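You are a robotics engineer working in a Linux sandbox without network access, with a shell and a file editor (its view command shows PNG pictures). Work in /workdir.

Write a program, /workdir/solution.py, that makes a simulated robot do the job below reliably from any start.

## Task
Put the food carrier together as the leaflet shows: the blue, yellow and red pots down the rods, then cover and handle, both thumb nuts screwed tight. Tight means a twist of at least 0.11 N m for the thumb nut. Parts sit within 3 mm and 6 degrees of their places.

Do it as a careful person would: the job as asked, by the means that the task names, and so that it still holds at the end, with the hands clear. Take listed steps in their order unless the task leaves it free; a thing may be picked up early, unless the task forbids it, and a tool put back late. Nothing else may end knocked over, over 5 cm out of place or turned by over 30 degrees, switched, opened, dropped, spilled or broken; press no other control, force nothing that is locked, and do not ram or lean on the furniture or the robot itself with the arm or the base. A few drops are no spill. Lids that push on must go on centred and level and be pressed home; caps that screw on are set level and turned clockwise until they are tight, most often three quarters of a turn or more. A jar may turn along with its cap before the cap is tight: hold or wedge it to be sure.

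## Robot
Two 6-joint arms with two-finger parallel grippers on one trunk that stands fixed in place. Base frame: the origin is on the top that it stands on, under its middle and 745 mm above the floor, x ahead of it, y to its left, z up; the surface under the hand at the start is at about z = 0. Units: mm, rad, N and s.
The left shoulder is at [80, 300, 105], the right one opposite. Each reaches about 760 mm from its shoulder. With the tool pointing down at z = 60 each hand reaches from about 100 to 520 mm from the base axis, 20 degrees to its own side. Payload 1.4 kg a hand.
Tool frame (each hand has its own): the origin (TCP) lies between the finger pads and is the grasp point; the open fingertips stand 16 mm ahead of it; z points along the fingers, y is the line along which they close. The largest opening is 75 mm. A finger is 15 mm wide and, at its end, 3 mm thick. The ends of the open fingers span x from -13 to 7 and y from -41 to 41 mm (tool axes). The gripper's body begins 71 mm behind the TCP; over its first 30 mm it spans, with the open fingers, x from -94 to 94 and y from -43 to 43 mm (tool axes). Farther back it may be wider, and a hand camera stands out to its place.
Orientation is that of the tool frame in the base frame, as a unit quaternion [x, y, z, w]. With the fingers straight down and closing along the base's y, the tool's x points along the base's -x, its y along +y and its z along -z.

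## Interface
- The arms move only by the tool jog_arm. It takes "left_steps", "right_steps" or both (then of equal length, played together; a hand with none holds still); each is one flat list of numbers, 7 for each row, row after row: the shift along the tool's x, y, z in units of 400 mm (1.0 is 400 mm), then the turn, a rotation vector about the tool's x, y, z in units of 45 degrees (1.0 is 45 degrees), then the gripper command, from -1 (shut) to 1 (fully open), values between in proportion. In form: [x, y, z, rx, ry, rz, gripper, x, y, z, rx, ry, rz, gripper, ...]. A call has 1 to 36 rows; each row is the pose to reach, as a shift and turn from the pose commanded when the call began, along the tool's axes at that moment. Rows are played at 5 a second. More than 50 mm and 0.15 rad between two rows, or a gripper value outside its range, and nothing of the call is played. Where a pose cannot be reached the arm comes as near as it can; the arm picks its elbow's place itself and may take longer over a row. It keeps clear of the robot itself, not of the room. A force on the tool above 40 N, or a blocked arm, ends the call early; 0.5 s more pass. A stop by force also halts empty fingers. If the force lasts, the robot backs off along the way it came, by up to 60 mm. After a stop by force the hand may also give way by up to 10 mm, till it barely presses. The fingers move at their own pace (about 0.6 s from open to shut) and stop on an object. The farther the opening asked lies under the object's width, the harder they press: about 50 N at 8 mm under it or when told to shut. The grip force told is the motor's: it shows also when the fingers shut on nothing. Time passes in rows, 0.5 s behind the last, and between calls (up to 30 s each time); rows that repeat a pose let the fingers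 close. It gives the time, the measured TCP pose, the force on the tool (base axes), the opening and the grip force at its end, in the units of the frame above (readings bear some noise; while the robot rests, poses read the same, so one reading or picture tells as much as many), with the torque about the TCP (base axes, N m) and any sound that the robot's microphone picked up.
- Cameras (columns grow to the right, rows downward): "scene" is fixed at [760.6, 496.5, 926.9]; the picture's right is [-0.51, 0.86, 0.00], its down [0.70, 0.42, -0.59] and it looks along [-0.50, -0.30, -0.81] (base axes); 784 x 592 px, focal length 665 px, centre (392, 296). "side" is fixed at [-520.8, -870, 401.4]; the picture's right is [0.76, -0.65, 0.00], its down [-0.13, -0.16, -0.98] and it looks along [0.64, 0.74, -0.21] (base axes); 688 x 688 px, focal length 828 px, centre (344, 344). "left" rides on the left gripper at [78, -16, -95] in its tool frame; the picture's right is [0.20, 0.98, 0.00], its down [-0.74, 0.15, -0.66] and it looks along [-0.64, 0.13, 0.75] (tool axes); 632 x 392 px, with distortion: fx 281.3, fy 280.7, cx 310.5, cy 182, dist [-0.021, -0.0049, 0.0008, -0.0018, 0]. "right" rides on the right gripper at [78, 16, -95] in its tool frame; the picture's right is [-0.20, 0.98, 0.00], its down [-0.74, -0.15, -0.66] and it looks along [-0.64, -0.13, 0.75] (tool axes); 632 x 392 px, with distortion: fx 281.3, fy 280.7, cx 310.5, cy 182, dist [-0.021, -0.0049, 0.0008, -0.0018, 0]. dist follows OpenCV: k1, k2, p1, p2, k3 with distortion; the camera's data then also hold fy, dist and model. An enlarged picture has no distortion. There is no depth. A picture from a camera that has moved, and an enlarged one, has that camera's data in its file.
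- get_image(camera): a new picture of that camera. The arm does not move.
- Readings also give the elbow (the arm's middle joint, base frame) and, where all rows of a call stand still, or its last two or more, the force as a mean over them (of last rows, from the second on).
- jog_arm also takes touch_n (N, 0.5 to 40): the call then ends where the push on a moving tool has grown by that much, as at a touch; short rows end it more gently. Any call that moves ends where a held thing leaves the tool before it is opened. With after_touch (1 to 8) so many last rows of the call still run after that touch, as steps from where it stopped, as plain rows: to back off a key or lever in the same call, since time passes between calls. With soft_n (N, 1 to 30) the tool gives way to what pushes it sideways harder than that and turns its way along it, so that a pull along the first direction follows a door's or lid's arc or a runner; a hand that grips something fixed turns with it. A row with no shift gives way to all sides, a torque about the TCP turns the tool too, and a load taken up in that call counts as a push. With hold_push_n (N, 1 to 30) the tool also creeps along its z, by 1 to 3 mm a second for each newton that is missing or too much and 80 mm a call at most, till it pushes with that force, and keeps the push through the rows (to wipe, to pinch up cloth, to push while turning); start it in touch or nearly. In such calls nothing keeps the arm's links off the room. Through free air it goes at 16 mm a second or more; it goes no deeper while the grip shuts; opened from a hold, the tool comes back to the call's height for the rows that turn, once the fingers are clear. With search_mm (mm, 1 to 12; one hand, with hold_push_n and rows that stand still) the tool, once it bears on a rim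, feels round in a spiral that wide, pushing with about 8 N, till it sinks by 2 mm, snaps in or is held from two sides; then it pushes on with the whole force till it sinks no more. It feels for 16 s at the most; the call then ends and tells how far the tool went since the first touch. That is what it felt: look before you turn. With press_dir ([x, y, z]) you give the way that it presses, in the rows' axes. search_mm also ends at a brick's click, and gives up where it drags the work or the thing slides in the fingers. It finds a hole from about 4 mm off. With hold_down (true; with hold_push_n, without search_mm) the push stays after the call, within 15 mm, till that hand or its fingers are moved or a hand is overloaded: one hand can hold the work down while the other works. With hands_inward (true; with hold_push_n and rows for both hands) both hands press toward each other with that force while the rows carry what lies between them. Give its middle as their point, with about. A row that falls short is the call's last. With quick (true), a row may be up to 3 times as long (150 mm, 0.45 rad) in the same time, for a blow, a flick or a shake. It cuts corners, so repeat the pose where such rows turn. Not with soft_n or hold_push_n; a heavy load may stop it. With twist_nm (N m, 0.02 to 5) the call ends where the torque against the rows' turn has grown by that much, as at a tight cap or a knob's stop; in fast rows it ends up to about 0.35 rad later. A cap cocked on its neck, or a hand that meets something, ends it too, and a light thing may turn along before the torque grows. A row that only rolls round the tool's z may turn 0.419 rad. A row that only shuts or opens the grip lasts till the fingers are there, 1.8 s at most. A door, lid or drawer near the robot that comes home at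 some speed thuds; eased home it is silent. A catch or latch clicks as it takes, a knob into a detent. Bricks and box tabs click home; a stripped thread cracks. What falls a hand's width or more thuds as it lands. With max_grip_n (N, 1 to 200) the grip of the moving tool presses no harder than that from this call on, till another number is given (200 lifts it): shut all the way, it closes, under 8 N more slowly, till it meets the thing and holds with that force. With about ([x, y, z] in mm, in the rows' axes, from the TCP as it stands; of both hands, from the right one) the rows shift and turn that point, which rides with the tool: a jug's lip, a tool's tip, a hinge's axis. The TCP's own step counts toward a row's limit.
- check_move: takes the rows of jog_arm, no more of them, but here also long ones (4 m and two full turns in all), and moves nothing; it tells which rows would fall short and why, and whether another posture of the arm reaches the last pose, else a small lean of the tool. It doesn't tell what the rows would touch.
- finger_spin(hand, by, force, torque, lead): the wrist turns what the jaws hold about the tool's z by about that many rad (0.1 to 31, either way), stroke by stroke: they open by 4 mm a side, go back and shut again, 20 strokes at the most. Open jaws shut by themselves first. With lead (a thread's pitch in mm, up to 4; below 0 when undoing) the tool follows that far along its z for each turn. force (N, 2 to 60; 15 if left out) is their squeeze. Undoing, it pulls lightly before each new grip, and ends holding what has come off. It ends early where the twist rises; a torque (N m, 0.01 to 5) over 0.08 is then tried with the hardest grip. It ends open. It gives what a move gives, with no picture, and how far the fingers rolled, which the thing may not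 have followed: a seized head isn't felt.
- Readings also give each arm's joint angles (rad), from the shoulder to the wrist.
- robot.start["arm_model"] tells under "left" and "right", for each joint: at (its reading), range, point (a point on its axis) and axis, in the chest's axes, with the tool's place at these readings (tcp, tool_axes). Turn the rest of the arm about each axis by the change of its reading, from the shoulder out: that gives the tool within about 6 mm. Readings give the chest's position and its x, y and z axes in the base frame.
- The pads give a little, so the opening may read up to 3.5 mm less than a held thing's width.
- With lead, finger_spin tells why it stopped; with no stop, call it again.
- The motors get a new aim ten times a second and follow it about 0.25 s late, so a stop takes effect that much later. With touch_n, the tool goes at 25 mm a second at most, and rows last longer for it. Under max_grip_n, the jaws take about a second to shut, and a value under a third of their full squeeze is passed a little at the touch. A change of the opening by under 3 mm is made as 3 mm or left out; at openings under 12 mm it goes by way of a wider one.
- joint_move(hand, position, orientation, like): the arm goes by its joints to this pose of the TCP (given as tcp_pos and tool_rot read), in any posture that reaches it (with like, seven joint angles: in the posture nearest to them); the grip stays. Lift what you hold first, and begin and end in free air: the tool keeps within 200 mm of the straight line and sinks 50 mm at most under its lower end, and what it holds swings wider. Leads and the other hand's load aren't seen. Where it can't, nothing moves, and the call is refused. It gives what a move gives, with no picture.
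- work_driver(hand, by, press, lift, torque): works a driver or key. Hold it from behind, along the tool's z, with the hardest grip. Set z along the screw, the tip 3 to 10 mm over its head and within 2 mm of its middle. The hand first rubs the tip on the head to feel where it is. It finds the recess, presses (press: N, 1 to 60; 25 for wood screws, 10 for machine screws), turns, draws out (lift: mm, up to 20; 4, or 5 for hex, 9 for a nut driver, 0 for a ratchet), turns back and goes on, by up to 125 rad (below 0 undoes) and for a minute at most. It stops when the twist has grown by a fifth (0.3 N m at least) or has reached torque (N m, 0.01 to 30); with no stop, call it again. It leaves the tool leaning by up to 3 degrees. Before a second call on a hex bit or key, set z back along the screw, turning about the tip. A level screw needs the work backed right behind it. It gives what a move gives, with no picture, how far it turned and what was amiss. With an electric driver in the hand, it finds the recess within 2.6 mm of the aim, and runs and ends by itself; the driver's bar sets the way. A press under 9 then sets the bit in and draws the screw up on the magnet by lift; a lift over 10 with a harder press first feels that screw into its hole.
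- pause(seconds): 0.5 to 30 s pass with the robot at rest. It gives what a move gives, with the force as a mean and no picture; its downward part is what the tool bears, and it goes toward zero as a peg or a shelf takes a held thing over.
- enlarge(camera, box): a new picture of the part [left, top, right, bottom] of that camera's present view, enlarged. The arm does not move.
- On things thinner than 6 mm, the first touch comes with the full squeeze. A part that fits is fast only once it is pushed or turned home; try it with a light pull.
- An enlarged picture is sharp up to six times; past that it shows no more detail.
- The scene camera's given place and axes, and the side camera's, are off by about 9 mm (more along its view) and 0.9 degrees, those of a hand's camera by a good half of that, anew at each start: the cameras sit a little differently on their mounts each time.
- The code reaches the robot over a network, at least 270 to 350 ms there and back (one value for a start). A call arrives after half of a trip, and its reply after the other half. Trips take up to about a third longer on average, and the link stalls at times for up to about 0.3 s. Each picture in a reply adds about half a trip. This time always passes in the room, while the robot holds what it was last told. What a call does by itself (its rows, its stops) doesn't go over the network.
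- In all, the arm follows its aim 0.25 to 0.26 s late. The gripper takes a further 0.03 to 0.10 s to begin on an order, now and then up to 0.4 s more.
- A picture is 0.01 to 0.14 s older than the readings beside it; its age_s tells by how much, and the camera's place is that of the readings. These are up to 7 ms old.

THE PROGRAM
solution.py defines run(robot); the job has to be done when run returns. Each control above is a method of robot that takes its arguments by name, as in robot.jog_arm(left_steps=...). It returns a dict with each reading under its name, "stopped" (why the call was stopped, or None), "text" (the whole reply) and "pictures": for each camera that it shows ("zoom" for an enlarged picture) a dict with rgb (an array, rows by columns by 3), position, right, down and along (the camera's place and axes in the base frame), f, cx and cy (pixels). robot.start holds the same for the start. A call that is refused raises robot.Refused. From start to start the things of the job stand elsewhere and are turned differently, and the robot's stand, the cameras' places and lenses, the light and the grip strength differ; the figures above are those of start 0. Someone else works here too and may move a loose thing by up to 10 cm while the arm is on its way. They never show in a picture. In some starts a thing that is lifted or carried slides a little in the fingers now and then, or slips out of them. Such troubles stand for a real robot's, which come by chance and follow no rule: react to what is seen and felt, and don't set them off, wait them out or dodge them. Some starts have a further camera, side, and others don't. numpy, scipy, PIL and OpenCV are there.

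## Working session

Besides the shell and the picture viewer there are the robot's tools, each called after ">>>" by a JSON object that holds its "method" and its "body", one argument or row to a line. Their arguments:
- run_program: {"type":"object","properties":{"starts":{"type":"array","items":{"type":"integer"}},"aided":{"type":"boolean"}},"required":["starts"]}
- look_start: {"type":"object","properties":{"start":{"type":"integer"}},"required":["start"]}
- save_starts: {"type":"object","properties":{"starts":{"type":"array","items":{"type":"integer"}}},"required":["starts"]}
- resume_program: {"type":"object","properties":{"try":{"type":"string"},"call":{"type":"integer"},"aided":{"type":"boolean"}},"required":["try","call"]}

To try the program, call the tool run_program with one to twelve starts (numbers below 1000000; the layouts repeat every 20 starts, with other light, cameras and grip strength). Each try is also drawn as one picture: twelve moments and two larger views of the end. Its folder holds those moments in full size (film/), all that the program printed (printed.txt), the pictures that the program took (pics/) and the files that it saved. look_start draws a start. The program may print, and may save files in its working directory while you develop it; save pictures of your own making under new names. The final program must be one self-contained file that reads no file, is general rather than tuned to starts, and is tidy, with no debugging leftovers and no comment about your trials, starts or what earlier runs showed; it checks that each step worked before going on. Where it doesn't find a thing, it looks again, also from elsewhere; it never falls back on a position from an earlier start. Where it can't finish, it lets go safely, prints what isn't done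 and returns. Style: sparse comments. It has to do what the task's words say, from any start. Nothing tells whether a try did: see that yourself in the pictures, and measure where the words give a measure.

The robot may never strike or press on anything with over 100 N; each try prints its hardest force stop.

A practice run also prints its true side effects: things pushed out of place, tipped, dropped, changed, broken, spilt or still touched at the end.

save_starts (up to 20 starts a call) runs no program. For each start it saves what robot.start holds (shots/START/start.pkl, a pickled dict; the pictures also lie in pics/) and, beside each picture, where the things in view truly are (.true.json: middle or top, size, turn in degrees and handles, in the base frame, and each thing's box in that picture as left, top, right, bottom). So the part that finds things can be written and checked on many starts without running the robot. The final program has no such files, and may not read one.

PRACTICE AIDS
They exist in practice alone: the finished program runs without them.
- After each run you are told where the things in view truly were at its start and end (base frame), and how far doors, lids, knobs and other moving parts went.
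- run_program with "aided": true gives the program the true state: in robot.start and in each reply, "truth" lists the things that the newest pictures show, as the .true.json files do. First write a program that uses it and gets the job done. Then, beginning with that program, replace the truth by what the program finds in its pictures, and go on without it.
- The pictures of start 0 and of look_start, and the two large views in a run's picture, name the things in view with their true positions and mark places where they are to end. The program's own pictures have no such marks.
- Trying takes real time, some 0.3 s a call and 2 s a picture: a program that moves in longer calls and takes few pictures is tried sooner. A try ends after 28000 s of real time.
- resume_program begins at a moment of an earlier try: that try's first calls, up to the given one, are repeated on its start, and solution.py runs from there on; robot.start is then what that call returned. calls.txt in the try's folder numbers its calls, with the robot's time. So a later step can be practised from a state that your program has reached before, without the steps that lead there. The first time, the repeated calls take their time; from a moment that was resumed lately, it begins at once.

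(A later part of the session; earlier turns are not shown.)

```bash
cd /workdir && cat src/c_parts.py src/d_belief.py
```

```text
# ------------------------------------------------------------ part models
# Each in its own frame: z up from its underside, x along the line of the two rods.

PITCH = 72.0
ROD_TOP = 153.0
TRAY_FLOOR = 5.0
TRAY_RIM = 12.0
TRAY_HALF = np.array([145.0, 155.0])


def add_lugs(s, z0, z1):
    s.lugs = 62.0
    for k, facing in ((1, 0.0), (-1, math.pi)):
        x = k * PITCH
        s.ring(x, z1, 8.5, 18, 1.0, GREY, facing=facing, span=2.3)
        s.ring(x, z1, 3.9, 12)
        s.ring(x, z0, 8.5, 14, 0.4, facing=facing, span=2.3)
        s.line((x, 0, z0), (x, 0, z1), 4, 0.5, tube=8.5)
        s.solid(drum(x, 8.5, z0, z1))


def round_posts(radius, top, lug_top):
    return [(0, 0, top, radius)] + [(k * PITCH, 0, lug_top, 8.5) for k in (1, -1)]


def round_balls(z, r, lug_z):
    return ([(x, y, z, r) for x, y, _ in drum(0, 61 - r, 0, 0, 10)[::2] + [(0, 0, 0)]]
            + [(k * PITCH, 0, lug_z, 10) for k in (1, -1)])


def pot_shape():
    s = Shape(round_posts(61, 43, 39.3), round_balls(21, 25, 33))
    s.ring(0, 42.0, 59.27, 90, 0.8, DARK, tube=0.98)
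    s.line((0, 0, 6), (0, 0, 38), 10, 0.6, tube=59.95)
    s.ring(0, 4.6, 59.95, 70, 0.4)
    add_lugs(s, 27.3, 39.3)
    s.solid(drum(0, 60, 4.2, 40.6, 24))
    return s


def cover_shape():
    s = Shape(round_posts(61, 9, 14.1) + [(0, 0, 29, 12)], round_balls(10, 16, 10))
    s.ring(0, 9.0, 60.25, 100, 1.0, LIGHT)
    add_lugs(s, 6.1, 14.1)
    s.line((0, 0, 17), (0, 0, 26), 4, 1.0, DARK, tube=11.7)
    s.ring(0, 26.3, 9.1, 24, 1.0, DARK, tube=2.6, only=FAR)
    s.ring(0, 16.0, 11.7, 20, 0.3, DARK)
    s.ring(0, 9.0, 8.6, 16, 0.5, DARK)
    s.solid(drum(0, 60, 4, 9, 24))
    s.solid(drum(0, 11.5, 16, 26.3, 16) + drum(0, 9, 28, 29, 16))
    s.solid(drum(0, 8.6, 8, 18))
    for k in (1, -1):
        s.solid(brick((k * 56, k * 64), (-5, 5), (6, 13)), 0.5)
    return s


def handle_shape():
    posts = [(k * 33.5, y, 54, 2.5) for k in (1, -1) for y in (-9, -4.5, 0, 4.5, 9)]
    posts += [(x, 0, 54, 8.5) for x in (-24, -12, 0, 12, 24)] + [(x, 0, 4, 11.8) for x in (-72, -60, -46, 46, 60, 72)]
    s = Shape(posts, [(x, 0, 6, 13) for x in (-72, -54, -36, 36, 54, 72)] + [(x, 0, 40, 18) for x in (-25, 0, 25)])
    for k, facing in ((1, 0.0), (-1, math.pi)):
        x, outer, inner = k * PITCH, k * 34.7, k * 32.2
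        s.ring(x, 4, 11.8, 16, 1.0, GREY, facing=facing, span=math.pi / 2)
        s.ring(x, 0, 11.8, 16, 0.3, facing=facing, span=math.pi / 2)
        s.ring(x, 4, 3.85, 12)
        for j in (1, -1):
            s.line((outer, j * 11, 4), (x, j * 11, 4), 10, 1.0, GREY, inward=(0, -j, 0))
            for side in (outer, inner):
                s.line((side, j * 11, 4), (side, j * 11, 54), 12, 0.5)
        for side in (outer, inner):
            s.line((side, -11, 54), (side, 11, 54), 8, 0.7)
        s.solid(brick((inner, outer), (-11, 11), (0, 54)))
        s.solid(brick((inner,), (-11, 11), (0, 4)) + drum(x, 11.3, 0, 4))
    s.line((-30, 0, 45.2), (30, 0, 45.2), 18, 1.0, tube=8.2)
    s.solid([(z, y, 45.2 + x) for x, y, z in drum(0, 8.2, -33, 33)])
    s.rests.append((pose([0, 27, 11.4], rx(math.pi / 2)), degrees(0, 360, 5)))
    return s


def frame_shape():
    s = Shape(round_posts(58, 6, 6) + [(k * PITCH, 0, ROD_TOP, 3) for k in (1, -1)])
    for facing in (math.pi / 2, -math.pi / 2):
        s.ring(0, 6, 57.95, 45, 1.0, GREY, facing=facing, span=1.4)
        s.ring(0, 0, 57.95, 45, 0.25, facing=facing, span=1.4)
    for k in (1, -1):
        x = k * PITCH
        for j in (1, -1):
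            s.line((k * 58, j * 9, 5.5), (k * 81, j * 9, 5.5), 7, 1.0, GREY, inward=(0, -j, 0))
        s.line((k * 81, -9, 5.5), (k * 81, 9, 5.5), 6, 1.0, GREY, inward=(-k, 0, 0))
        s.line((x, 0, 8), (x, 0, 138), 34, 0.6, tube=2.92)
        s.line((x, 0, 138), (x, 0, 151), 7, 1.5, tube=2.84)
        s.ring(x, ROD_TOP, 2.0, 10, 1.2)
        s.solid(drum(x, 2.6, 4, 151, 8) + drum(x, 1.7, 152, 152.7, 8), -0.2)
    s.solid(drum(0, 58, 0, 6, 24))
    s.solid(brick((-81, 81), (-9, 9), (0, 5.5)))
    return s


def nut_shape():
    s = Shape([(0, 0, 16, 13)], [(0, 0, 9, 14)], 0.3)
    s.ring(0, 16, 3.2, 12, 2.5, DARK)
    for z, inward in ((16, -1), (5, 1)):
        s.ring(0, z + inward, 12.0, 30, tube=1.0)
        s.ring(0, z, 12.2, 24, only=NEAR)
    s.line((0, 0, 6), (0, 0, 15), 6, tube=13.1)
    for z in (0, 5):
        s.ring(0, z, 7.5, 20, 2.5, only=NEAR)
    s.ring(0, 0, 4.1, 12)
    s.line((0, 0, 0.5), (0, 0, 4.5), 3, tube=7.5)
    s.solid(drum(0, 13.1, 6, 15, 24) + drum(0, 12.2, 5, 16, 24), -0.2)
    s.solid(drum(0, 7.5, 0, 6, 16), -0.25)
    s.rests = [(np.eye(4), [0.0]), (pose([-10.5, 0, 13], ry(math.pi / 2)), degrees(0, 360, 10)),
               (pose([0, 0, 16], ry(math.pi)), [0.0])]
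    return s


def tray_shape():
    s = Shape()
    for k, (out, along) in enumerate([TRAY_HALF, TRAY_HALF[::-1]] * 2):
        R = rz(k * math.pi / 2)
        s.line(R @ [out, 20 - along, 7], R @ [out, along - 20, 7], 40, 1.0, LIGHT, inward=-R[:, 0])
    s.rests = [(np.eye(4), degrees(0, 180, 2))]
    return s


POT, COVER, HANDLE, FRAME = pot_shape(), cover_shape(), handle_shape(), frame_shape()
NUT, TRAY = nut_shape(), tray_shape()


def fingertip_shape(opening):
    """The open fingers as the hand's own camera sees them, in the tool frame."""
    back = ((12, 2.85), (5, 4.1), (-3, 5.55), (-10, 6.8), (-15, 8.4), (-20, 10.55), (-26, 13.1))
    far = ((12, -7.3), (5, -13.6), (0, -17.7), (-10, -24.5), (-22, -32.9))
    s = Shape()
    for k in (1, -1):
        y = k * opening / 2
        for (z0, t0), (z1, t1) in zip(back, back[1:]):
            s.line((7.25, y + k * t0, z0), (7.25, y + k * t1, z1), 5, 1.0, DARK, inward=(0, -k, 0))
        for (z0, x0), (z1, x1) in zip(far, far[1:]):
            s.line((x0, y, z0), (x1, y, z1), 6, 1.0, DARK, inward=(0, k, 0))
        s.line((7, y + k * 0.5, 15.3), (7, y + k * 2, 15.3), 3, 3.0, DARK, inward=(0, 0, -1))
        s.solid([(x, y + k * t, z) for z, end, thick in ((12, -3, 1.5), (0, -12, 3.5), (-26, -30, 9))
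                 for x in (end, 4.5) for t in (0.6, thick)], -0.5)
    return s


# Sections of a finger: z, x of its far edge, thickness. Its near edge is at x = 8.
FINGER = np.array([(16, -6, 2.5), (0, -22, 5.5), (-12, -35, 8), (-25, -50, 13), (-50, -90, 21), (-62, -97, 24)])


@functools.lru_cache(maxsize=None)
def hand_solids(side, opening):
    fingers = [[(x, k * (opening / 2 + y), z) for z, far, thick in part for x in (far, 8) for y in (0, thick)]
               for k in (1, -1) for part in (FINGER[:3], FINGER[2:])]
    body = [brick((-94, 10), (-45, 45), (-100, -60)), drum(-44, 36, -200, -100)]
    camera = [brick((10, 92), (-16 * side - 12, -16 * side + 12), (-116, -92))]
    return [hull(points, 1.0) for points in fingers + body + camera]


@functools.lru_cache(maxsize=None)
def hand_balls(side, opening):
    balls = []
    for z in (14.5, 11, 6, 0, -7, -15, -24, -34, -45, -55):
        far, thick = (np.interp(-z, -FINGER[:, 0], FINGER[:, k]) for k in (1, 2))
        r = thick / 2
        for x in np.linspace(far + r, 8 - r, 4):
            balls += [(x, k * (opening / 2 + r), z, r) for k in (1, -1)]
    balls += [(-44 + x, y, -84, 20) for x, y, _ in drum(0, 32, 0, 0, 10)[::2]]
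    balls += [(-44, 0, -120, 40), (-44, 0, -166, 45)]
    balls += [(x, -16 * side * x / 80, -102, r) for x, r in ((20, 16), (42, 16), (62, 16), (80, 22))]
    return np.array(balls, float)


# Balls along the upper arm, the forearm and the wrist, each with the index of its link.
LINK_BALLS = ([(1, (0, 0, z), 45) for z in range(0, 265, 44)]
              + [(2, (-60, 0, z), 42) for z in range(45, 246, 40)] + [(3, (0, 0, 40), 42)])
LINK_SOLIDS = [(1, hull(drum(0, 42, -30, 295))), (2, hull(drum(-60, 40, 10, 275))), (3, hull(drum(0, 42, 0, 105)))]


# -------------------------------------------------------------- estimation

class Belief:
    """One Gaussian over the errors of both arms, of the cameras and of the places of all parts."""

    def __init__(self):
        self.P = np.zeros((0, 0))
        self.members = []

    def enrol(self, member, cov):
        member.slot = slice(len(self.P), len(self.P) + len(cov))
        self.P = block_diag(self.P, cov)
        self.members.append(member)

    def relate(self, node, camera):
        """A node's pose, its derivative as the camera sees it, and its covariance in a picture."""
        (T, J), (C, K) = node.locate(), camera.locate()
        ray = T[:3, 3] - C[:3, 3]
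        H = J - carry(ray) @ K
        scatter = spread(0.12, 0.12, node.blur, node.blur / 2)
        scatter[:3, :3] += node.blur ** 2 * np.outer(ray, ray)
        return T, H, H @ self.P @ H.T + scatter

    def update(self, node, camera, trace):
        T, H, cov = self.relate(node, camera)
        C = camera.T
        gain = self.P @ H.T @ np.linalg.inv(cov)
        self.P += gain @ (trace.cov - cov) @ gain.T
        self.P = (self.P + self.P.T) / 2
        step = gain @ drift(trace.T, T)
        wanted = H @ step
        for _ in range(2):
            for member in self.members:
                member.absorb(step[member.slot])
            step = gain @ (wanted - drift(C @ inv(camera.T) @ node.T, T))


def both(T):
    return np.kron(np.eye(2), T[:3, :3])


class Node:
    """A frame whose pose in its parent (None: the base frame) is uncertain."""

    blur = 0.004

    def __init__(self, belief, parent, local, cov):
        self.belief, self.parent, self.local = belief, parent, local
        belief.enrol(self, cov)

    @property
    def T(self):
        return self.parent.T @ self.local if self.parent else self.local

    def anchor(self):
        return self.parent.locate() if self.parent else (np.eye(4), np.zeros((6, len(self.belief.P))))

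    def locate(self):
        """The pose and its derivative by the belief's state."""
        A, J = self.anchor()
        T = A @ self.local
        J = carry(T[:3, 3] - A[:3, 3]) @ J
        J[:, self.slot] = both(A)
        return T, J

    def absorb(self, d):
        self.local = nudge(self.local, d)

    def attach(self, parent):
        T, J = self.locate()
        self.parent = parent
        A, K = self.anchor()
        change = np.eye(len(self.belief.P))
        change[self.slot] = both(A).T @ (J - carry(T[:3, 3] - A[:3, 3]) @ K)
        self.belief.P = change @ self.belief.P @ change.T
        self.local = inv(A) @ T

    def loosen(self, cov):
        R = both(self.anchor()[0])
        self.belief.P[self.slot, self.slot] += R.T @ cov @ R

    def restart(self, parent, local, cov):
        self.parent, self.local = parent, local
        self.belief.P[self.slot] = self.belief.P[:, self.slot] = 0
        self.belief.P[self.slot, self.slot] = cov


class Part(Node):
    """A part with its weight (N) and its place in the frame: a height, and for a nut the rod's end (1 or -1)."""

    def __init__(self, belief, name, shape, weight, seat, end=0):
        super().__init__(belief, None, pose([360, 150, 0]), np.eye(6))
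        self.name, self.shape, self.weight, self.seat, self.end = name, shape, weight, seat, end
        self.blur = 0.8 / shape.size
        self.floor = 0.0 if shape is FRAME else TRAY_FLOOR
        self.known = self.fallen = False
        self.tint = 0.0


# -------------------------------------------------------------------- arms

AXES = (2, 1, 1, 1, 0, 2)
FRICTION = np.radians([0.22, 0.52, 0.5, 0.65, 0.55, 0.42])
BACKLASH = np.radians([0.15, 0.03, 0.01, 0.03, 0.08, 0.03])
STIFFNESS = np.array([80, 80, 80, 10, 10, 10]) * 1000.0
OFFSET = np.radians([0.25, 0.3, 0.4, 1.8, 1.3, 1.8])
WANDER = np.radians([0.06, 0.08, 0.06, 0.1, 0.1, 0.1])
FULL_OPENING = 75.0


class Trouble(Exception):
    """A step did not work out."""


class Arm:
    """An arm and, as a node, its tool. Postures are joint readings without the backlash."""

    blur = Node.blur

    def __init__(self, robot, belief, hand):
        self.robot, self.belief, self.hand = robot, belief, hand
        self.seat = pose([60, 300 * SIDE[hand], 0])
        self.base = Node(belief, None, self.seat @ pose(R=ry(-0.015)), spread(6, 3, 0.004, 0.003))
        self.errors = np.r_[0, 0.01, np.zeros(10)]
        belief.enrol(self, np.diag(np.r_[OFFSET, WANDER] ** 2))
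        self.command = self.pose_in(robot.start)
        self.reading = inverse(hand, self.command)
        self.side, self.sag, self.friction = np.zeros(6), np.zeros(6), FRICTION
        self.q = self.reading.copy()
        self.opening = self.grip = robot.start[hand + "_finger_gap"]
        self.load = None
        self.lens = Lens(robot.start["pictures"][hand])
        self.mount = inv(self.command) @ self.lens.T
        slop = both(self.mount) @ spread(3.5, 7, 0.007, 0.007) @ both(self.mount).T
        self.camera = Node(belief, self, self.mount, slop)

    def pose_in(self, reply):
        return pose(reply[self.hand + "_tcp_pos"], Rotation.from_quat(reply[self.hand + "_tool_rot"]).as_matrix())

    def frames(self, q):
        lift = self.base.local @ inv(self.seat)
        return [lift @ T for T in links(self.hand, q + self.errors[:6] + self.errors[6:])]

    def tool(self, q):
        return self.frames(q)[-1]

    def solve(self, T):
        q = inverse(self.hand, self.seat @ inv(self.base.local) @ T)
        return None if q is None else q - self.errors[:6] - self.errors[6:]

    def jacobian(self, q, point):
        frames = self.frames(q)
        axes = np.array([T[:3, k] for T, k in zip(frames, AXES)])
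        return np.hstack([np.cross(axes, [point - T[:3, 3] for T in frames[:6]]), axes]).T

    @property
    def T(self):
        return self.tool(self.q)

    def locate(self):
        T, (B, J) = self.T, self.base.locate()
        J = carry(T[:3, 3] - B[:3, 3]) @ J
        J[:, self.slot] = np.tile(self.jacobian(self.q, T[:3, 3]), 2)
        return T, J

    def absorb(self, d):
        self.errors = self.errors + d

    def follow(self, reading):
        self.side = np.clip(self.side + (reading - self.reading) / BACKLASH, -1, 1)
        self.reading = reading
        q = reading - BACKLASH * self.side
        keep = math.exp(-norm(q - self.q) / 0.6)
        self.q = q
        P, wander = self.belief.P, slice(self.slot.start + 6, self.slot.stop)
        self.errors[6:] *= keep
        P[wander] *= keep
        P[:, wander] *= keep
        P[wander, wander] += np.diag(WANDER ** 2) * (1 - keep * keep)

    def loosen(self):
        wander = slice(self.slot.start + 6, self.slot.stop)
        self.belief.P[wander, wander] += np.diag((2 * WANDER) ** 2)

    def slip(self):
        """How far the load may have slid between the pads."""
        M = carry(self.load.T[:3, 3] - self.T[:3, 3]) @ both(self.T)
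        return M @ np.diag(np.square([3, 1.2, 3, 0.035, 0.08, 0.035])) @ M.T

    def hear(self, reply):
        self.follow(inverse(self.hand, self.pose_in(reply)))
        self.opening = reply[self.hand + "_finger_gap"]
        self.reply = reply

    def droop(self, q):
        """What has to be added to a command for the soft joints to rest at q."""
        if not self.load:
            return self.sag
        centre = at(self.tool(q) @ self.load.local, self.load.shape.balls[:, :3].mean(0))
        return self.sag + self.load.weight * self.jacobian(q, centre)[2] / STIFFNESS

    def lead(self, q):
        """How far each joint trails a moving command; the shoulder trails more the farther the arm reaches."""
        reach = norm((forward(self.hand, q) - self.seat)[:2, 3])
        return self.friction + [0, 2.2e-5 * (reach - 320), 0, 0, 0, 0]

    def send(self, commands, grip=None):
        """Sets the grip if one is given, then plays a row for each posture, and more where they lie too far apart."""
        poses = [self.command]
        if grip is not None:
            self.grip = grip
            poses *= 3
        for q in commands:
            A, B = poses[-1], forward(self.hand, np.clip(q, JOINT_LOW, JOINT_HIGH))
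            n = 1 + int(max(gap(A, B)[0] / 46, gap(A, B)[1] / 0.14))
            poses += [blend(A, B, (k + 1) / n) for k in range(n)]
        for k in range(1, len(poses), 36):
            rows = []
            for T in poses[k:k + 36]:
                step = inv(self.command) @ T
                rows += [*step[:3, 3] / 400, *rotvec(step[:3, :3]) / (math.pi / 4), 2 * self.grip / FULL_OPENING - 1]
            try:
                reply = self.robot.jog_arm(**{self.hand + "_steps": [float(x) for x in rows]})
            except self.robot.Refused as refusal:
                raise Trouble(f"a move was refused: {refusal}") from None
            self.command = T
            if reply["stopped"] or "out of reach" in reply["text"]:
                self.hear(reply)
                self.command = self.pose_in(reply) if reply["stopped"] else forward(self.hand, self.reading + self.droop(self.q))
                raise Trouble(f"the {self.hand} arm was {reply['stopped'] or 'out of reach'}")
        return reply

    def play(self, path, free=True, grip=None):
        """Moves through postures, leading each joint by its friction; a free move also teaches sag and friction."""
        commands, last, sense, side = [], self.q, np.zeros(6), self.side
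        for q in path:
            sense = np.clip(sense + (q - last) / 0.002, -1, 1)
            side = np.where(np.abs(sense) > 0.5, np.sign(sense), side)
            commands.append(q + self.droop(q) + self.lead(q) * sense + BACKLASH * side)
            last = q
        reply = self.send(commands + [commands[-1], commands[-1] - 0.7 * self.lead(last) * sense], grip)
        turned_back = np.ptp([self.q] + list(path), axis=0) > np.abs(last - self.q) + 0.01
        self.side = np.where(turned_back, side, self.side)
        self.reading = np.where(turned_back, inverse(self.hand, self.pose_in(reply)), self.reading)
        self.hear(reply)
        if free:
            short = np.clip(last - self.q, -0.02, 0.02) * (np.abs(sense) > 0.9)
            beyond = last - self.q - np.clip(last - self.q, -1.5 * self.lead(last), 1.5 * self.lead(last))
            self.sag = np.clip(self.sag + 0.25 * short + 0.5 * beyond, -0.06, 0.06)
            self.friction = np.clip(self.friction + 0.12 * short * sense, 0.4 * FRICTION, 2.2 * FRICTION)

    def pace(self, corners, step):
        """Rows along a polyline of postures, at most step (mm) apart, easing in and out."""
        corners = np.array(corners)
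        tools = [forward(self.hand, q) for q in corners]
        lengths = [max(gap(A, B)[0], 330 * gap(A, B)[1], 350 * np.abs(p - q).max(), 1e-6)
                   for A, B, p, q in zip(tools, tools[1:], corners, corners[1:])]
        marks = np.r_[0, np.cumsum(lengths)]
        n = math.ceil(marks[-1] / step) + (2 if marks[-1] > 6 else 1)
        speed = np.minimum(1, np.minimum(np.arange(1, n + 1) / 2, np.arange(n, 0, -1) / 3))
        along = marks[-1] * np.cumsum(speed) / speed.sum()
        return list(np.stack([np.interp(along, marks, column) for column in corners.T], 1))

    def sweep(self, A, B):
        """Postures along the straight line between two tool poses."""
        n = math.ceil(max(gap(A, B)[0] / 12, gap(A, B)[1] / 0.08, 1))
        postures = [self.solve(blend(A, B, (k + 1) / n)) for k in range(n)]
        if min(map(slack, postures)) < 0:
            raise Trouble(f"the {self.hand} arm cannot reach")
        return postures

    def glide(self, T, step=20.0, free=True, grip=None):
        self.play(self.pace([self.q] + self.sweep(self.T, T), step), free, grip)

    def settle(self, T, within, tries=4):
        for _ in range(tries):
            shift, angle = gap(self.T, T)
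            if shift + 60 * angle < within:
                break
            self.glide(T, 10.0)

        self.hear(self.send([], opening))

    def blocks(self, q, opening):
        frames = self.frames(q)
        return ([(frames[-1], planes) for planes in hand_solids(SIDE[self.hand], round(opening))]
                + [(frames[k], planes) for k, planes in LINK_SOLIDS])

    def balls(self, q, opening):
        """Balls (centre, radius) that fill the hand, and those that fill the links."""
        frames, hand = self.frames(q), hand_balls(SIDE[self.hand], round(opening))
        return placed(frames[-1], hand), np.array([(*at(frames[k], p), r) for k, p, r in LINK_BALLS])


def placed(T, balls):
    return np.c_[at(T, balls[:, :3]), balls[:, 3]]
```

```bash
cd /workdir && cat src/e_cell.py src/f_find.py
```

```text
# ---------------------------------------------------- seeing and travelling

DOWN = np.diag([-1.0, 1.0, -1.0])
TRUNK = np.array([[0, 0, 900, 60.0], [60, 300, 170, 60], [60, -300, 170, 60]])

# How far things may move unseen.
NUDGED = spread(8, 0, 0, 0.08)
TOUCHED = spread(0.6, 0, 0, 0.008)
SLID = spread(3, 3, 0.06, 0.06)
SPUN = spread(1.2, 1.2, 0.01, 0.1)
SEATED = spread(0.5, 0.4, 0.003, 0.007)


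def tool_axes(heading, pitch, lean=0.0):
    """Fingers down, then pitched toward a heading and leant about it."""
    return rz(heading) @ rx(lean) @ ry(-pitch) @ DOWN


def around(points, margin):
    return np.vstack([points + margin * d for d in np.vstack([np.eye(3), -np.eye(3)])])


def slid_to(T, eye, z):
    """A pose moved along the line of sight to a height."""
    ray = T[:3, 3] - eye
    return shifted(T, ray * (z - T[2, 3]) / ray[2])


def rim_distance(tray, points):
    """How far points lie outside the crest of a tray's rim."""
    return (np.abs((points[..., :2] - tray[:2, 3]) @ tray[:2, :2]) - TRAY_HALF + 4).max(-1)


def post_distance(balls, posts):
    out = np.hypot(*(balls[:, None, :2] - posts[:, :2]).T).T - posts[:, 3]
    above = balls[:, 2:3] - posts[:, 2]
    distance = np.where((out > 0) & (above > 0), np.hypot(out, above), np.maximum(out, above))
    return (distance - balls[:, 3:]).min()


class Cell:
    """The robot, the parts and what is believed about them."""

    def __init__(self, robot):
        self.robot, self.belief = robot, Belief()
        self.random = np.random.default_rng(0)
        self.arms = {hand: Arm(robot, self.belief, hand) for hand in SIDE}
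        self.lens = Lens(robot.start["pictures"]["scene"])
        slop = both(self.lens.T) @ spread(5, 9, 0.01, 0.01) @ both(self.lens.T).T
        self.scene = Node(self.belief, None, self.lens.T, slop)
        self.frame = Part(self.belief, "frame", FRAME, 0.0, 0.0)
        self.pots = [Part(self.belief, "pot", POT, 2.5, 6.0) for _ in range(3)]
        self.cover = Part(self.belief, "cover", COVER, 1.5, 123.6)
        self.handle = Part(self.belief, "handle", HANDLE, 1.0, 137.4)
        self.nuts = [Part(self.belief, which + " thumb nut", NUT, 0.4, 147.0, end)
                     for which, end in (("first", 1), ("second", -1))]
        self.parts = [self.frame, *self.pots, self.cover, self.handle, *self.nuts]
        self.stack = [self.frame]
        self.far_edge = math.inf
        self.trays_seen = []

    @property
    def trays(self):
        """The trays' poses. They are kept as the scene camera saw them, so they improve along with its own."""
        seen = [slid_to(self.scene.T @ T, self.scene.T[:3, 3], 0.0) for T in self.trays_seen]
        return [pose(T[:3, 3], rz(yaw_of(T))) for T in seen]

    def floor_at(self, point):
        return TRAY_FLOOR * any(rim_distance(tray, point) < 0 for tray in self.trays)

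    def other(self, arm):
        return self.arms[OTHER[arm.hand]]

    def eye(self, arm):
        """The camera node and lens of an arm, or of the scene camera for None."""
        camera, lens = (arm.camera, arm.lens) if arm else (self.scene, self.lens)
        lens.T = camera.T
        return camera, lens

    def picture(self, arm, points=None):
        """A view, enlarged around the points if any are given; None if they are out of sight."""
        lens = self.eye(arm)[1]
        low, high = np.zeros(2), lens.size.astype(float)
        if points is not None:
            uv, depth = lens.project(points)
            uv = np.clip(uv[depth > 20], 0, lens.size)
            if not len(uv) or np.ptp(uv, axis=0).min() < 4:
                return None
            half = lens.size * np.clip(((np.ptp(uv, axis=0) + 12) / lens.size).max(), 1 / 6, 1) / 2
            middle = np.clip((uv.min(0) + uv.max(0)) / 2, half, lens.size - half)
            low, high = middle - half, middle + half
        box = [int(round(x)) for x in (*low, *high)]
        pic = self.robot.enlarge(camera=arm.hand if arm else "scene", box=box)["pictures"]["zoom"]
        if arm:
            arm.follow(inverse(arm.hand, camera_pose(pic) @ inv(arm.mount)))
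        return View(pic)

    def screens(self, but=(), arms=None):
        """The solids of the arms and of all parts but some."""
        blocks = [b for p in self.parts if p.known and p not in but for b in p.shape.blocks(p.T)]
        return blocks + [b for a in (self.arms.values() if arms is None else arms) for b in a.blocks(a.q, a.opening)]

    def aim(self, view, arm, but):
        camera = self.eye(arm)[0]
        view.T, view.blocks = camera.T, self.screens(but)
        view.blocks = [(T, planes) for T, planes in view.blocks
                       if (planes[:, :3] @ at(inv(T), view.T[:3, 3]) + planes[:, 3]).max() > 0]
        return camera

    def sight(self, view, arm, part, slop=None):
        """Fits a part in a view and takes that in; slop is how far it may have moved. Returns a good trace or None."""
        if view is None:
            return None
        camera = self.aim(view, arm, [part])
        T, _, cov = self.belief.relate(part, camera)
        trace = lock(view, part.shape, T, cov)
        if trace.share < 0.25 and not (part is self.frame and trace.weight.sum() > 15):
            return None
        if slop is not None and trace.share > 0.4 and (trace.quality() < 0.68 or trace.surprise > 4):
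            moved = lock(view, part.shape, T, cov + slop)
            if moved.quality() > max(0.66, trace.quality() + (0.04 if trace.surprise < 4 else -0.01)):
                (self.frame if part.parent is self.frame else part).loosen(slop)
                for mover in {arm} ^ {part.parent}:
                    if isinstance(mover, Arm):
                        mover.loosen()
                trace = moved
        if trace.quality() < GOOD or trace.surprise > 6:
            return None
        self.belief.update(part, camera, trace)
        return trace

    def sight_carrier(self, view, arm):
        """Fits the upper parts of the carrier and its frame; the first that shows may have been nudged."""
        seen = False
        for part in dict.fromkeys([*self.stack[:-3:-1], self.frame]):
            may_move = not seen and (part is not self.frame or len(self.stack) == 1)
            seen |= bool(self.sight(view, arm, part, NUDGED if may_move else None))
        return seen

    def outline(self, parts, margin):
        return around(np.vstack([at(p.T, p.shape.rows[::3, :3]) for p in parts]), margin)

    def look(self, arm, parts, slop=None, margin=8.0):
        """Takes one picture of some parts and returns those that were seen in it."""
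        doubt = max(math.sqrt(np.trace(self.belief.relate(p, self.eye(arm)[0])[2][:3, :3])) for p in parts)
        view = self.picture(arm, self.outline(parts, margin + 1.5 * doubt))
        return [p for p in parts if self.sight(view, arm, p, slop)]

    def look_at_fingers(self, arm):
        """Finds where the hand's camera sits, from the fingertips in its picture."""
        shape = fingertip_shape(arm.opening)
        view = self.picture(arm, at(arm.T, brick((-15, 15), (-58, 58), (-26, 34))))
        view.T = arm.camera.T
        T, _, cov = self.belief.relate(arm, arm.camera)
        trace = lock(view, shape, T, cov)
        if trace.quality() > 0.68 and trace.surprise < 5:
            self.belief.update(arm, arm.camera, trace)
            return True
        return False

    def posts(self, but=()):
        rows = [TRUNK]
        for part in self.parts:
            if part.known and part not in but and not isinstance(part.parent, Arm):
                if tilt_of(part.T) < 0.3:
                    rows.append(placed(part.T, part.shape.posts))
                else:
                    rows.append(placed(part.T, part.shape.balls) + np.outer(part.shape.balls[:, 3], [0, 0, 1, 0]))
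        return np.vstack(rows)

    def gauge(self, arm, opening, load=None, but=(), beside=None):
        """A function of posture: the room (mm) around an arm and its load, given as (shape, pose in the tool).
        beside lists the postures of the other arm that count."""
        posts, trays, other = self.posts(but), self.trays, self.other(arm)
        neighbours = [b for q in ([other.q] if beside is None else beside) for b in other.balls(q, other.opening)]
        if other.load and beside is None:
            neighbours.append(placed(other.load.T, other.load.shape.balls))
        neighbours = np.vstack(neighbours + [[[0, 0, 1e4, 10]]])
        neighbours = neighbours[(neighbours[:, 3] > 9) | (np.arange(len(neighbours)) % 8 == 0)]

        def room(q):
            hand, limbs = arm.balls(q, opening)
            if load:
                hand = np.vstack([hand, placed(arm.tool(q) @ load[1], load[0].balls)])
            every = np.vstack([hand, limbs])
            x, z, r = every[:, 0], every[:, 2], every[:, 3]
            apart = (cdist(every[:, :3], neighbours[:, :3]) - r[:, None] - neighbours[:, 3]).min()
            folded = (cdist(hand[:, :3], limbs[:7, :3]) - hand[:, 3:] - limbs[:7, 3]).min()
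            ground = z + 2 * (r < 15)
            for out in (rim_distance(tray, every) for tray in trays):
                ground = np.minimum(ground - TRAY_FLOOR * (out < 0), np.hypot(out, z - TRAY_RIM + 6) - 7)
            return min(post_distance(hand, posts), post_distance(limbs, posts[len(TRUNK):]) if len(posts) > 3 else 99,
                       (ground - r).min(), (self.far_edge + 0.45 * z - x - r).min(), apart - 45, folded - 10)
        return room

    def travel(self, arm, goal, grip=None):
        """Takes an arm and its load to a posture along a free path."""
        if slack(goal) < 0:
            raise Trouble(f"the {arm.hand} arm cannot reach")
        load = (arm.load.shape, arm.load.local) if arm.load else None
        room, start = self.gauge(arm, grip or arm.opening, load), arm.q
        at_start, at_goal = room(start), room(goal)

        def free(corners, wanted):
            rows = np.array(arm.pace(corners, 12.0))
            need = np.minimum(wanted, np.minimum(at_start - 1 + 100 * np.abs(rows - start).max(1),
                                                 at_goal - 1 + 100 * np.abs(rows - goal).max(1)))
            return all(room(rows[k]) > need[k] for k in self.random.permutation(len(rows)))

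        def detour(share, size):
            lift = size * abs(self.random.normal()) * np.array([0, -1, 0, 0.5, 0, 0])
            q = start + share * (goal - start) + lift + 0.4 * size * self.random.normal(size=6)
            return np.clip(q, JOINT_LOW + 0.06, np.minimum(JOINT_HIGH - 0.06, [9, 9, 2.25, 9, 9, 9]))

        ways = [[start, detour(self.random.uniform(0, 0.4), s), detour(self.random.uniform(0.6, 1), s), goal]
                for s in np.linspace(0.05, 0.7, 400)]
        ways.sort(key=lambda way: (np.abs(np.diff(way, axis=0)) @ [3, 3, 3, 1.5, 1.5, 1]).sum())
        for wanted in (30.0, 15.0):
            for way in [[start, goal]] + ways:
                if free(way, wanted):
                    return arm.play(arm.pace(way, 28.0), grip=grip)
        raise Trouble(f"no free path for the {arm.hand} arm")

    def park(self, arm):
        rest = np.array([0.25 * SIDE[arm.hand], -0.5, 1.75, 1.2, 0.0, 0.0])
        if np.abs(arm.q - rest).max() > 0.1:
            self.travel(arm, rest)

    def vantage(self, arm, points, distance, elevation, blocks, beside=None, worth=None):
        """A posture from which the arm's camera has a clear view of the points, or None."""
        target = np.mean(points, 0)
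        room = self.gauge(arm, arm.opening, beside=beside)
        ahead = math.atan2(*(target - arm.seat[:3, 3])[1::-1])
        best, found = (-math.inf, None), 0
        for _ in range(2500):
            heading, steep = ahead + self.random.uniform(-1.4, 1.4), max(0.3, elevation + 0.25 * self.random.normal())
            far = distance * self.random.uniform(0.9, 1.4)
            R = rz(heading) @ ry(steep + math.pi / 2) @ rz(math.pi / 2 + self.random.uniform(-0.5, 0.5))
            C = pose(target - far * R[:, 2], R @ rx(-self.random.uniform(0.15, 0.3)))
            q = arm.solve(C @ inv(arm.camera.local))
            if slack(q) < 0.12 or q[2] > 2.25 or room(q) < 30:
                continue
            arm.lens.T = C
            seen = arm.lens.shows(points, 15) & ~hidden(points, C[:3, 3], blocks + arm.blocks(q, arm.opening)[:4])
            if seen.mean() < 0.35:
                continue
            score = (4 * seen.mean() - abs(steep - elevation) - far / distance - 0.15 * np.abs(q - arm.q).sum()
                     + (worth(C) if worth else 0))
            best, found = max(best, (score, q), key=lambda b: b[0]), found + 1
            if found >= 80:
                break
        return best[1]


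# ----------------------------------------------------------- finding things

TABLE = np.array([360.0, 0.0]), (240, 750)


def tint_of(trace):
    """A measure of the hue of a pot's wall: highest for blue, lowest for red."""
    eye = at(inv(trace.T), trace.view.T[:3, 3])
    wall = np.array(drum(0, 60.3, 16, 25, 72))
    r, g, b = colour(trace, wall[wall[:, :2] @ unit(eye[:2]) > 48])
    return (g - b) / (r - b) if b < 0.62 * r else 1 + b / r


def plausible(trace):
    """Whether a fit is good and the colours inside it agree with its shape."""
    if trace.quality() < GOOD or trace.share < 0.45 or not trace.whole():
        return False
    if trace.shape is COVER:
        return colour(trace, drum(0, 12.2, 19, 24)).sum() < 0.6 * colour(trace, drum(0, 35, 9.5, 9.5)).sum()
    if trace.shape is NUT:
        faces = colour(trace, drum(0, 10, 4.5, 16.3, 16)), colour(trace, drum(0, 13.2, 9, 12, 24))
        blue = [b / r for r, _, b in faces if r > 1]
        return bool(blue) and max(blue) < 0.82 and min(blue) < 0.38
    return True


def rest_of(shape, T):
    """Which of its rests a shape is nearest to."""
    return int(np.argmin([abs(tilt_of(T) - tilt_of(rest)) for rest, _ in shape.rests]))


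def lying(part, T, doubt=60.0):
    """Starts a part's estimate afresh: at rest on a top, within doubt of T."""
    rise, tilt = (4.0, 0.07) if part.fallen else (0.3 if part.shape is FRAME else 1.0, 0.002)
    part.restart(None, T, spread(doubt, rise, tilt, 0 if part.shape is NUT and abs(T[2, 2]) > 0.7 else 0.55))


def matches(cell, view, camera, part, middle, extent, count):
    """The plausible fits of a missing part in a view, in any rest that it may have, best first."""
    traces, before = [], part.local
    floor = cell.floor_at(middle) if part.fallen else part.floor
    for rest, yaws in part.shape.rests[:None if part.fallen else 1]:
        for T in candidates(view, part.shape, rest, yaws, np.r_[middle, floor], extent, count):
            lying(part, T)
            cov = cell.belief.relate(part, camera)[2]
            traces.append(respun(fit(view, part.shape, T, T, cov, 8.0 if part.fallen and not part.end else 4.0), T, cov))
            traces[-1].start = T
    lying(part, before)
    # An upturned nut shows nearly all the edges of an upright one, but not the other way round.
    return sorted(filter(plausible, traces), key=lambda trace: -trace.quality() - 0.07 * (trace.T[2, 2] < -0.7))


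def discover(cell, arm, middle, extent):
    """Searches one camera's picture of a region for the parts whose places are not known."""
    missing = [p for p in cell.parts if not p.known]
    corners = np.array(brick(*[(c - e - 60, c, c + e + 60) for c, e in zip(middle, extent)], (0, 60)))
    view = cell.picture(arm, corners if max(extent) < 300 else None)
    if view is None:
        return
    camera = cell.aim(view, arm, ())
    finds = [trace for probe in {p.shape: p for p in missing}.values()
             for trace in matches(cell, view, camera, probe, middle, extent, 8)]
    for find in sorted(finds, key=lambda trace: -trace.quality()):
        wanted = [p for p in missing if not p.known and p.shape is find.shape]
        T = slid_to(camera.T @ inv(view.T) @ find.T, camera.T[:3, 3], find.start[2, 3])
        inside = placed(T, find.shape.posts) * [1, 1, 0, 0]
        if not wanted or post_distance(inside[:1] if wanted[0].fallen else inside, cell.posts()) < 0:
            continue
        close = cell.picture(arm, around(at(T, find.shape.rows[::3, :3]), 14))
        if close is None:
            continue
        cell.aim(close, arm, ())
        centre = at(T, find.shape.rows[:, :3].mean(0))[:2]
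        for trace in matches(cell, close, camera, wanted[0], centre, (35, 35), 2)[:1]:
            if trace.quality() > 0.66:
                tint = tint_of(trace) if trace.shape is POT else 0.0
                part = min(wanted, key=lambda p: abs(p.tint - tint))
                lying(part, trace.start)
                cell.belief.update(part, camera, trace)
                part.known, part.tint = True, part.tint or tint


def survey(cell, wanted):
    """Looks for missing parts, first near their last places, with the scene camera and then with the hands."""
    for arm in cell.arms.values():
        cell.park(arm)
    near = wanted[0].T[:2, 3]
    patches = sorted((np.array([x, y]) for x in (400, 200) for y in range(-500, 701, 200)), key=lambda p: norm(p - near))
    views = [(None, near, (150, 150))] * (len(wanted) == 1) + [(None, *TABLE)]
    free = [arm for arm in cell.arms.values() if not arm.load]
    for middle in [near] + patches:
        views.append((min(free, key=lambda a: abs(a.seat[1, 3] - middle[1])), middle, (150, 150)))
    for arm, middle, extent in views:
        if arm:
            q = cell.vantage(arm, at(pose([*middle, 20]), brick((-100, 100), (-100, 100), (0,))), 340, 1.0, [])
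            if q is None:
                continue
            cell.park(cell.other(arm))
            cell.travel(arm, q)
        discover(cell, arm, middle, extent)
        if all(p.known for p in wanted):
            return
    raise Trouble("cannot find the " + ", ".join(p.name for p in wanted if not p.known))


def find_trays(cell):
    """Takes for trays the best outlines that have parts on them and none across their rims."""
    view = cell.picture(None)
    cell.aim(view, None, ())
    loose = [p for p in cell.parts if p is not cell.frame]
    cov = spread(30, 6, 0.015, 0.1)
    traces = [fit(view, TRAY, T, T, cov, 8.0) for T in candidates(view, TRAY, *TRAY.rests[0], np.r_[TABLE[0], 0], TABLE[1], 24)]
    for trace in sorted(traces, key=lambda t: -t.quality()):
        T = slid_to(trace.T, view.T[:3, 3], 0.0)
        out = [rim_distance(T, placed(p.T, p.shape.posts)) for p in loose]
        held = [p for p, d in zip(loose, out) if d.max() < 0]
        if trace.quality() > 0.5 and held and all(d.max() < 0 or d.min() > 60 for d in out):
            cell.trays_seen.append(inv(view.T) @ T)
            loose = [p for p in loose if p not in held]


def take_stock(cell):
    """Finds everything, tells the pots apart and notes how far the table is free."""
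    for arm in cell.arms.values():
        arm.play(arm.pace([arm.q, arm.q + [0, -0.25, 0, 0.1, 0, 0]], 20.0))
    cell.far_edge = max(arm.T[0, 3] for arm in cell.arms.values()) + 80
    survey(cell, cell.parts)
    cell.far_edge = max(p.T[0, 3] + p.shape.posts[0, 3] for p in cell.parts) + 30
    cell.pots.sort(key=lambda pot: -pot.tint)
    for k, (pot, name) in enumerate(zip(cell.pots, ("blue pot", "yellow pot", "red pot"))):
        pot.name, pot.seat = name, 6.0 + 40 * k
    for arm in cell.arms.values():
        cell.park(arm)
    find_trays(cell)


def inspect(cell, arm, part):
    """Looks at a loose part from close by, searching for it anew if it has gone."""
    for _ in range(3):
        if not part.known:
            survey(cell, [part])
        points = at(part.T, part.shape.rows[::6, :3])
        points = points[points[:, 2] >= np.percentile(points[:, 2], 20)]
        q = cell.vantage(arm, points, 330 if part.shape is FRAME else 230, 0.9, cell.screens([part], [cell.other(arm)]))
        if q is None:
            break
        cell.travel(arm, q)
        cell.look_at_fingers(arm)
        if not part.fallen and cell.look(arm, [part], NUDGED):
            return
        part.known, before = False, part.T
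        discover(cell, arm, before[:2, 3], (120, 120))
        if part.known and gap(part.T, before)[0] < 40:
            cell.look(None, [part])
            return
    raise Trouble(f"cannot get a close look at the {part.name}")


def find_carrier(cell):
    """Finds the carrier again, by the topmost round part on it."""
    for arm in cell.arms.values():
        cell.park(arm)
    top, before = cell.stack[:5][-1], cell.frame.T
    riders = [p for p in cell.parts if p.parent is cell.frame or p is cell.frame]
    seat = inv(before) @ top.T
    others = [p for p in riders if p is not top]
    cell.parts = [p for p in cell.parts if p not in others]
    top.attach(None)
    top.known, top.fallen, top.floor = False, False, top.seat
    try:
        survey(cell, [top])
    finally:
        cell.parts += others
        found = top.T @ inv(seat)
        turn_by = wrap(yaw_of(found) - yaw_of(before), math.pi)
        lying(cell.frame, pose([*found[:2, 3], 0], rz(yaw_of(before) + turn_by)), 4.0)
        if top is not cell.frame:
            top.restart(cell.frame, seat, SEATED)
        top.known = True
    cell.look(None, cell.stack[::-1], NUDGED)
```

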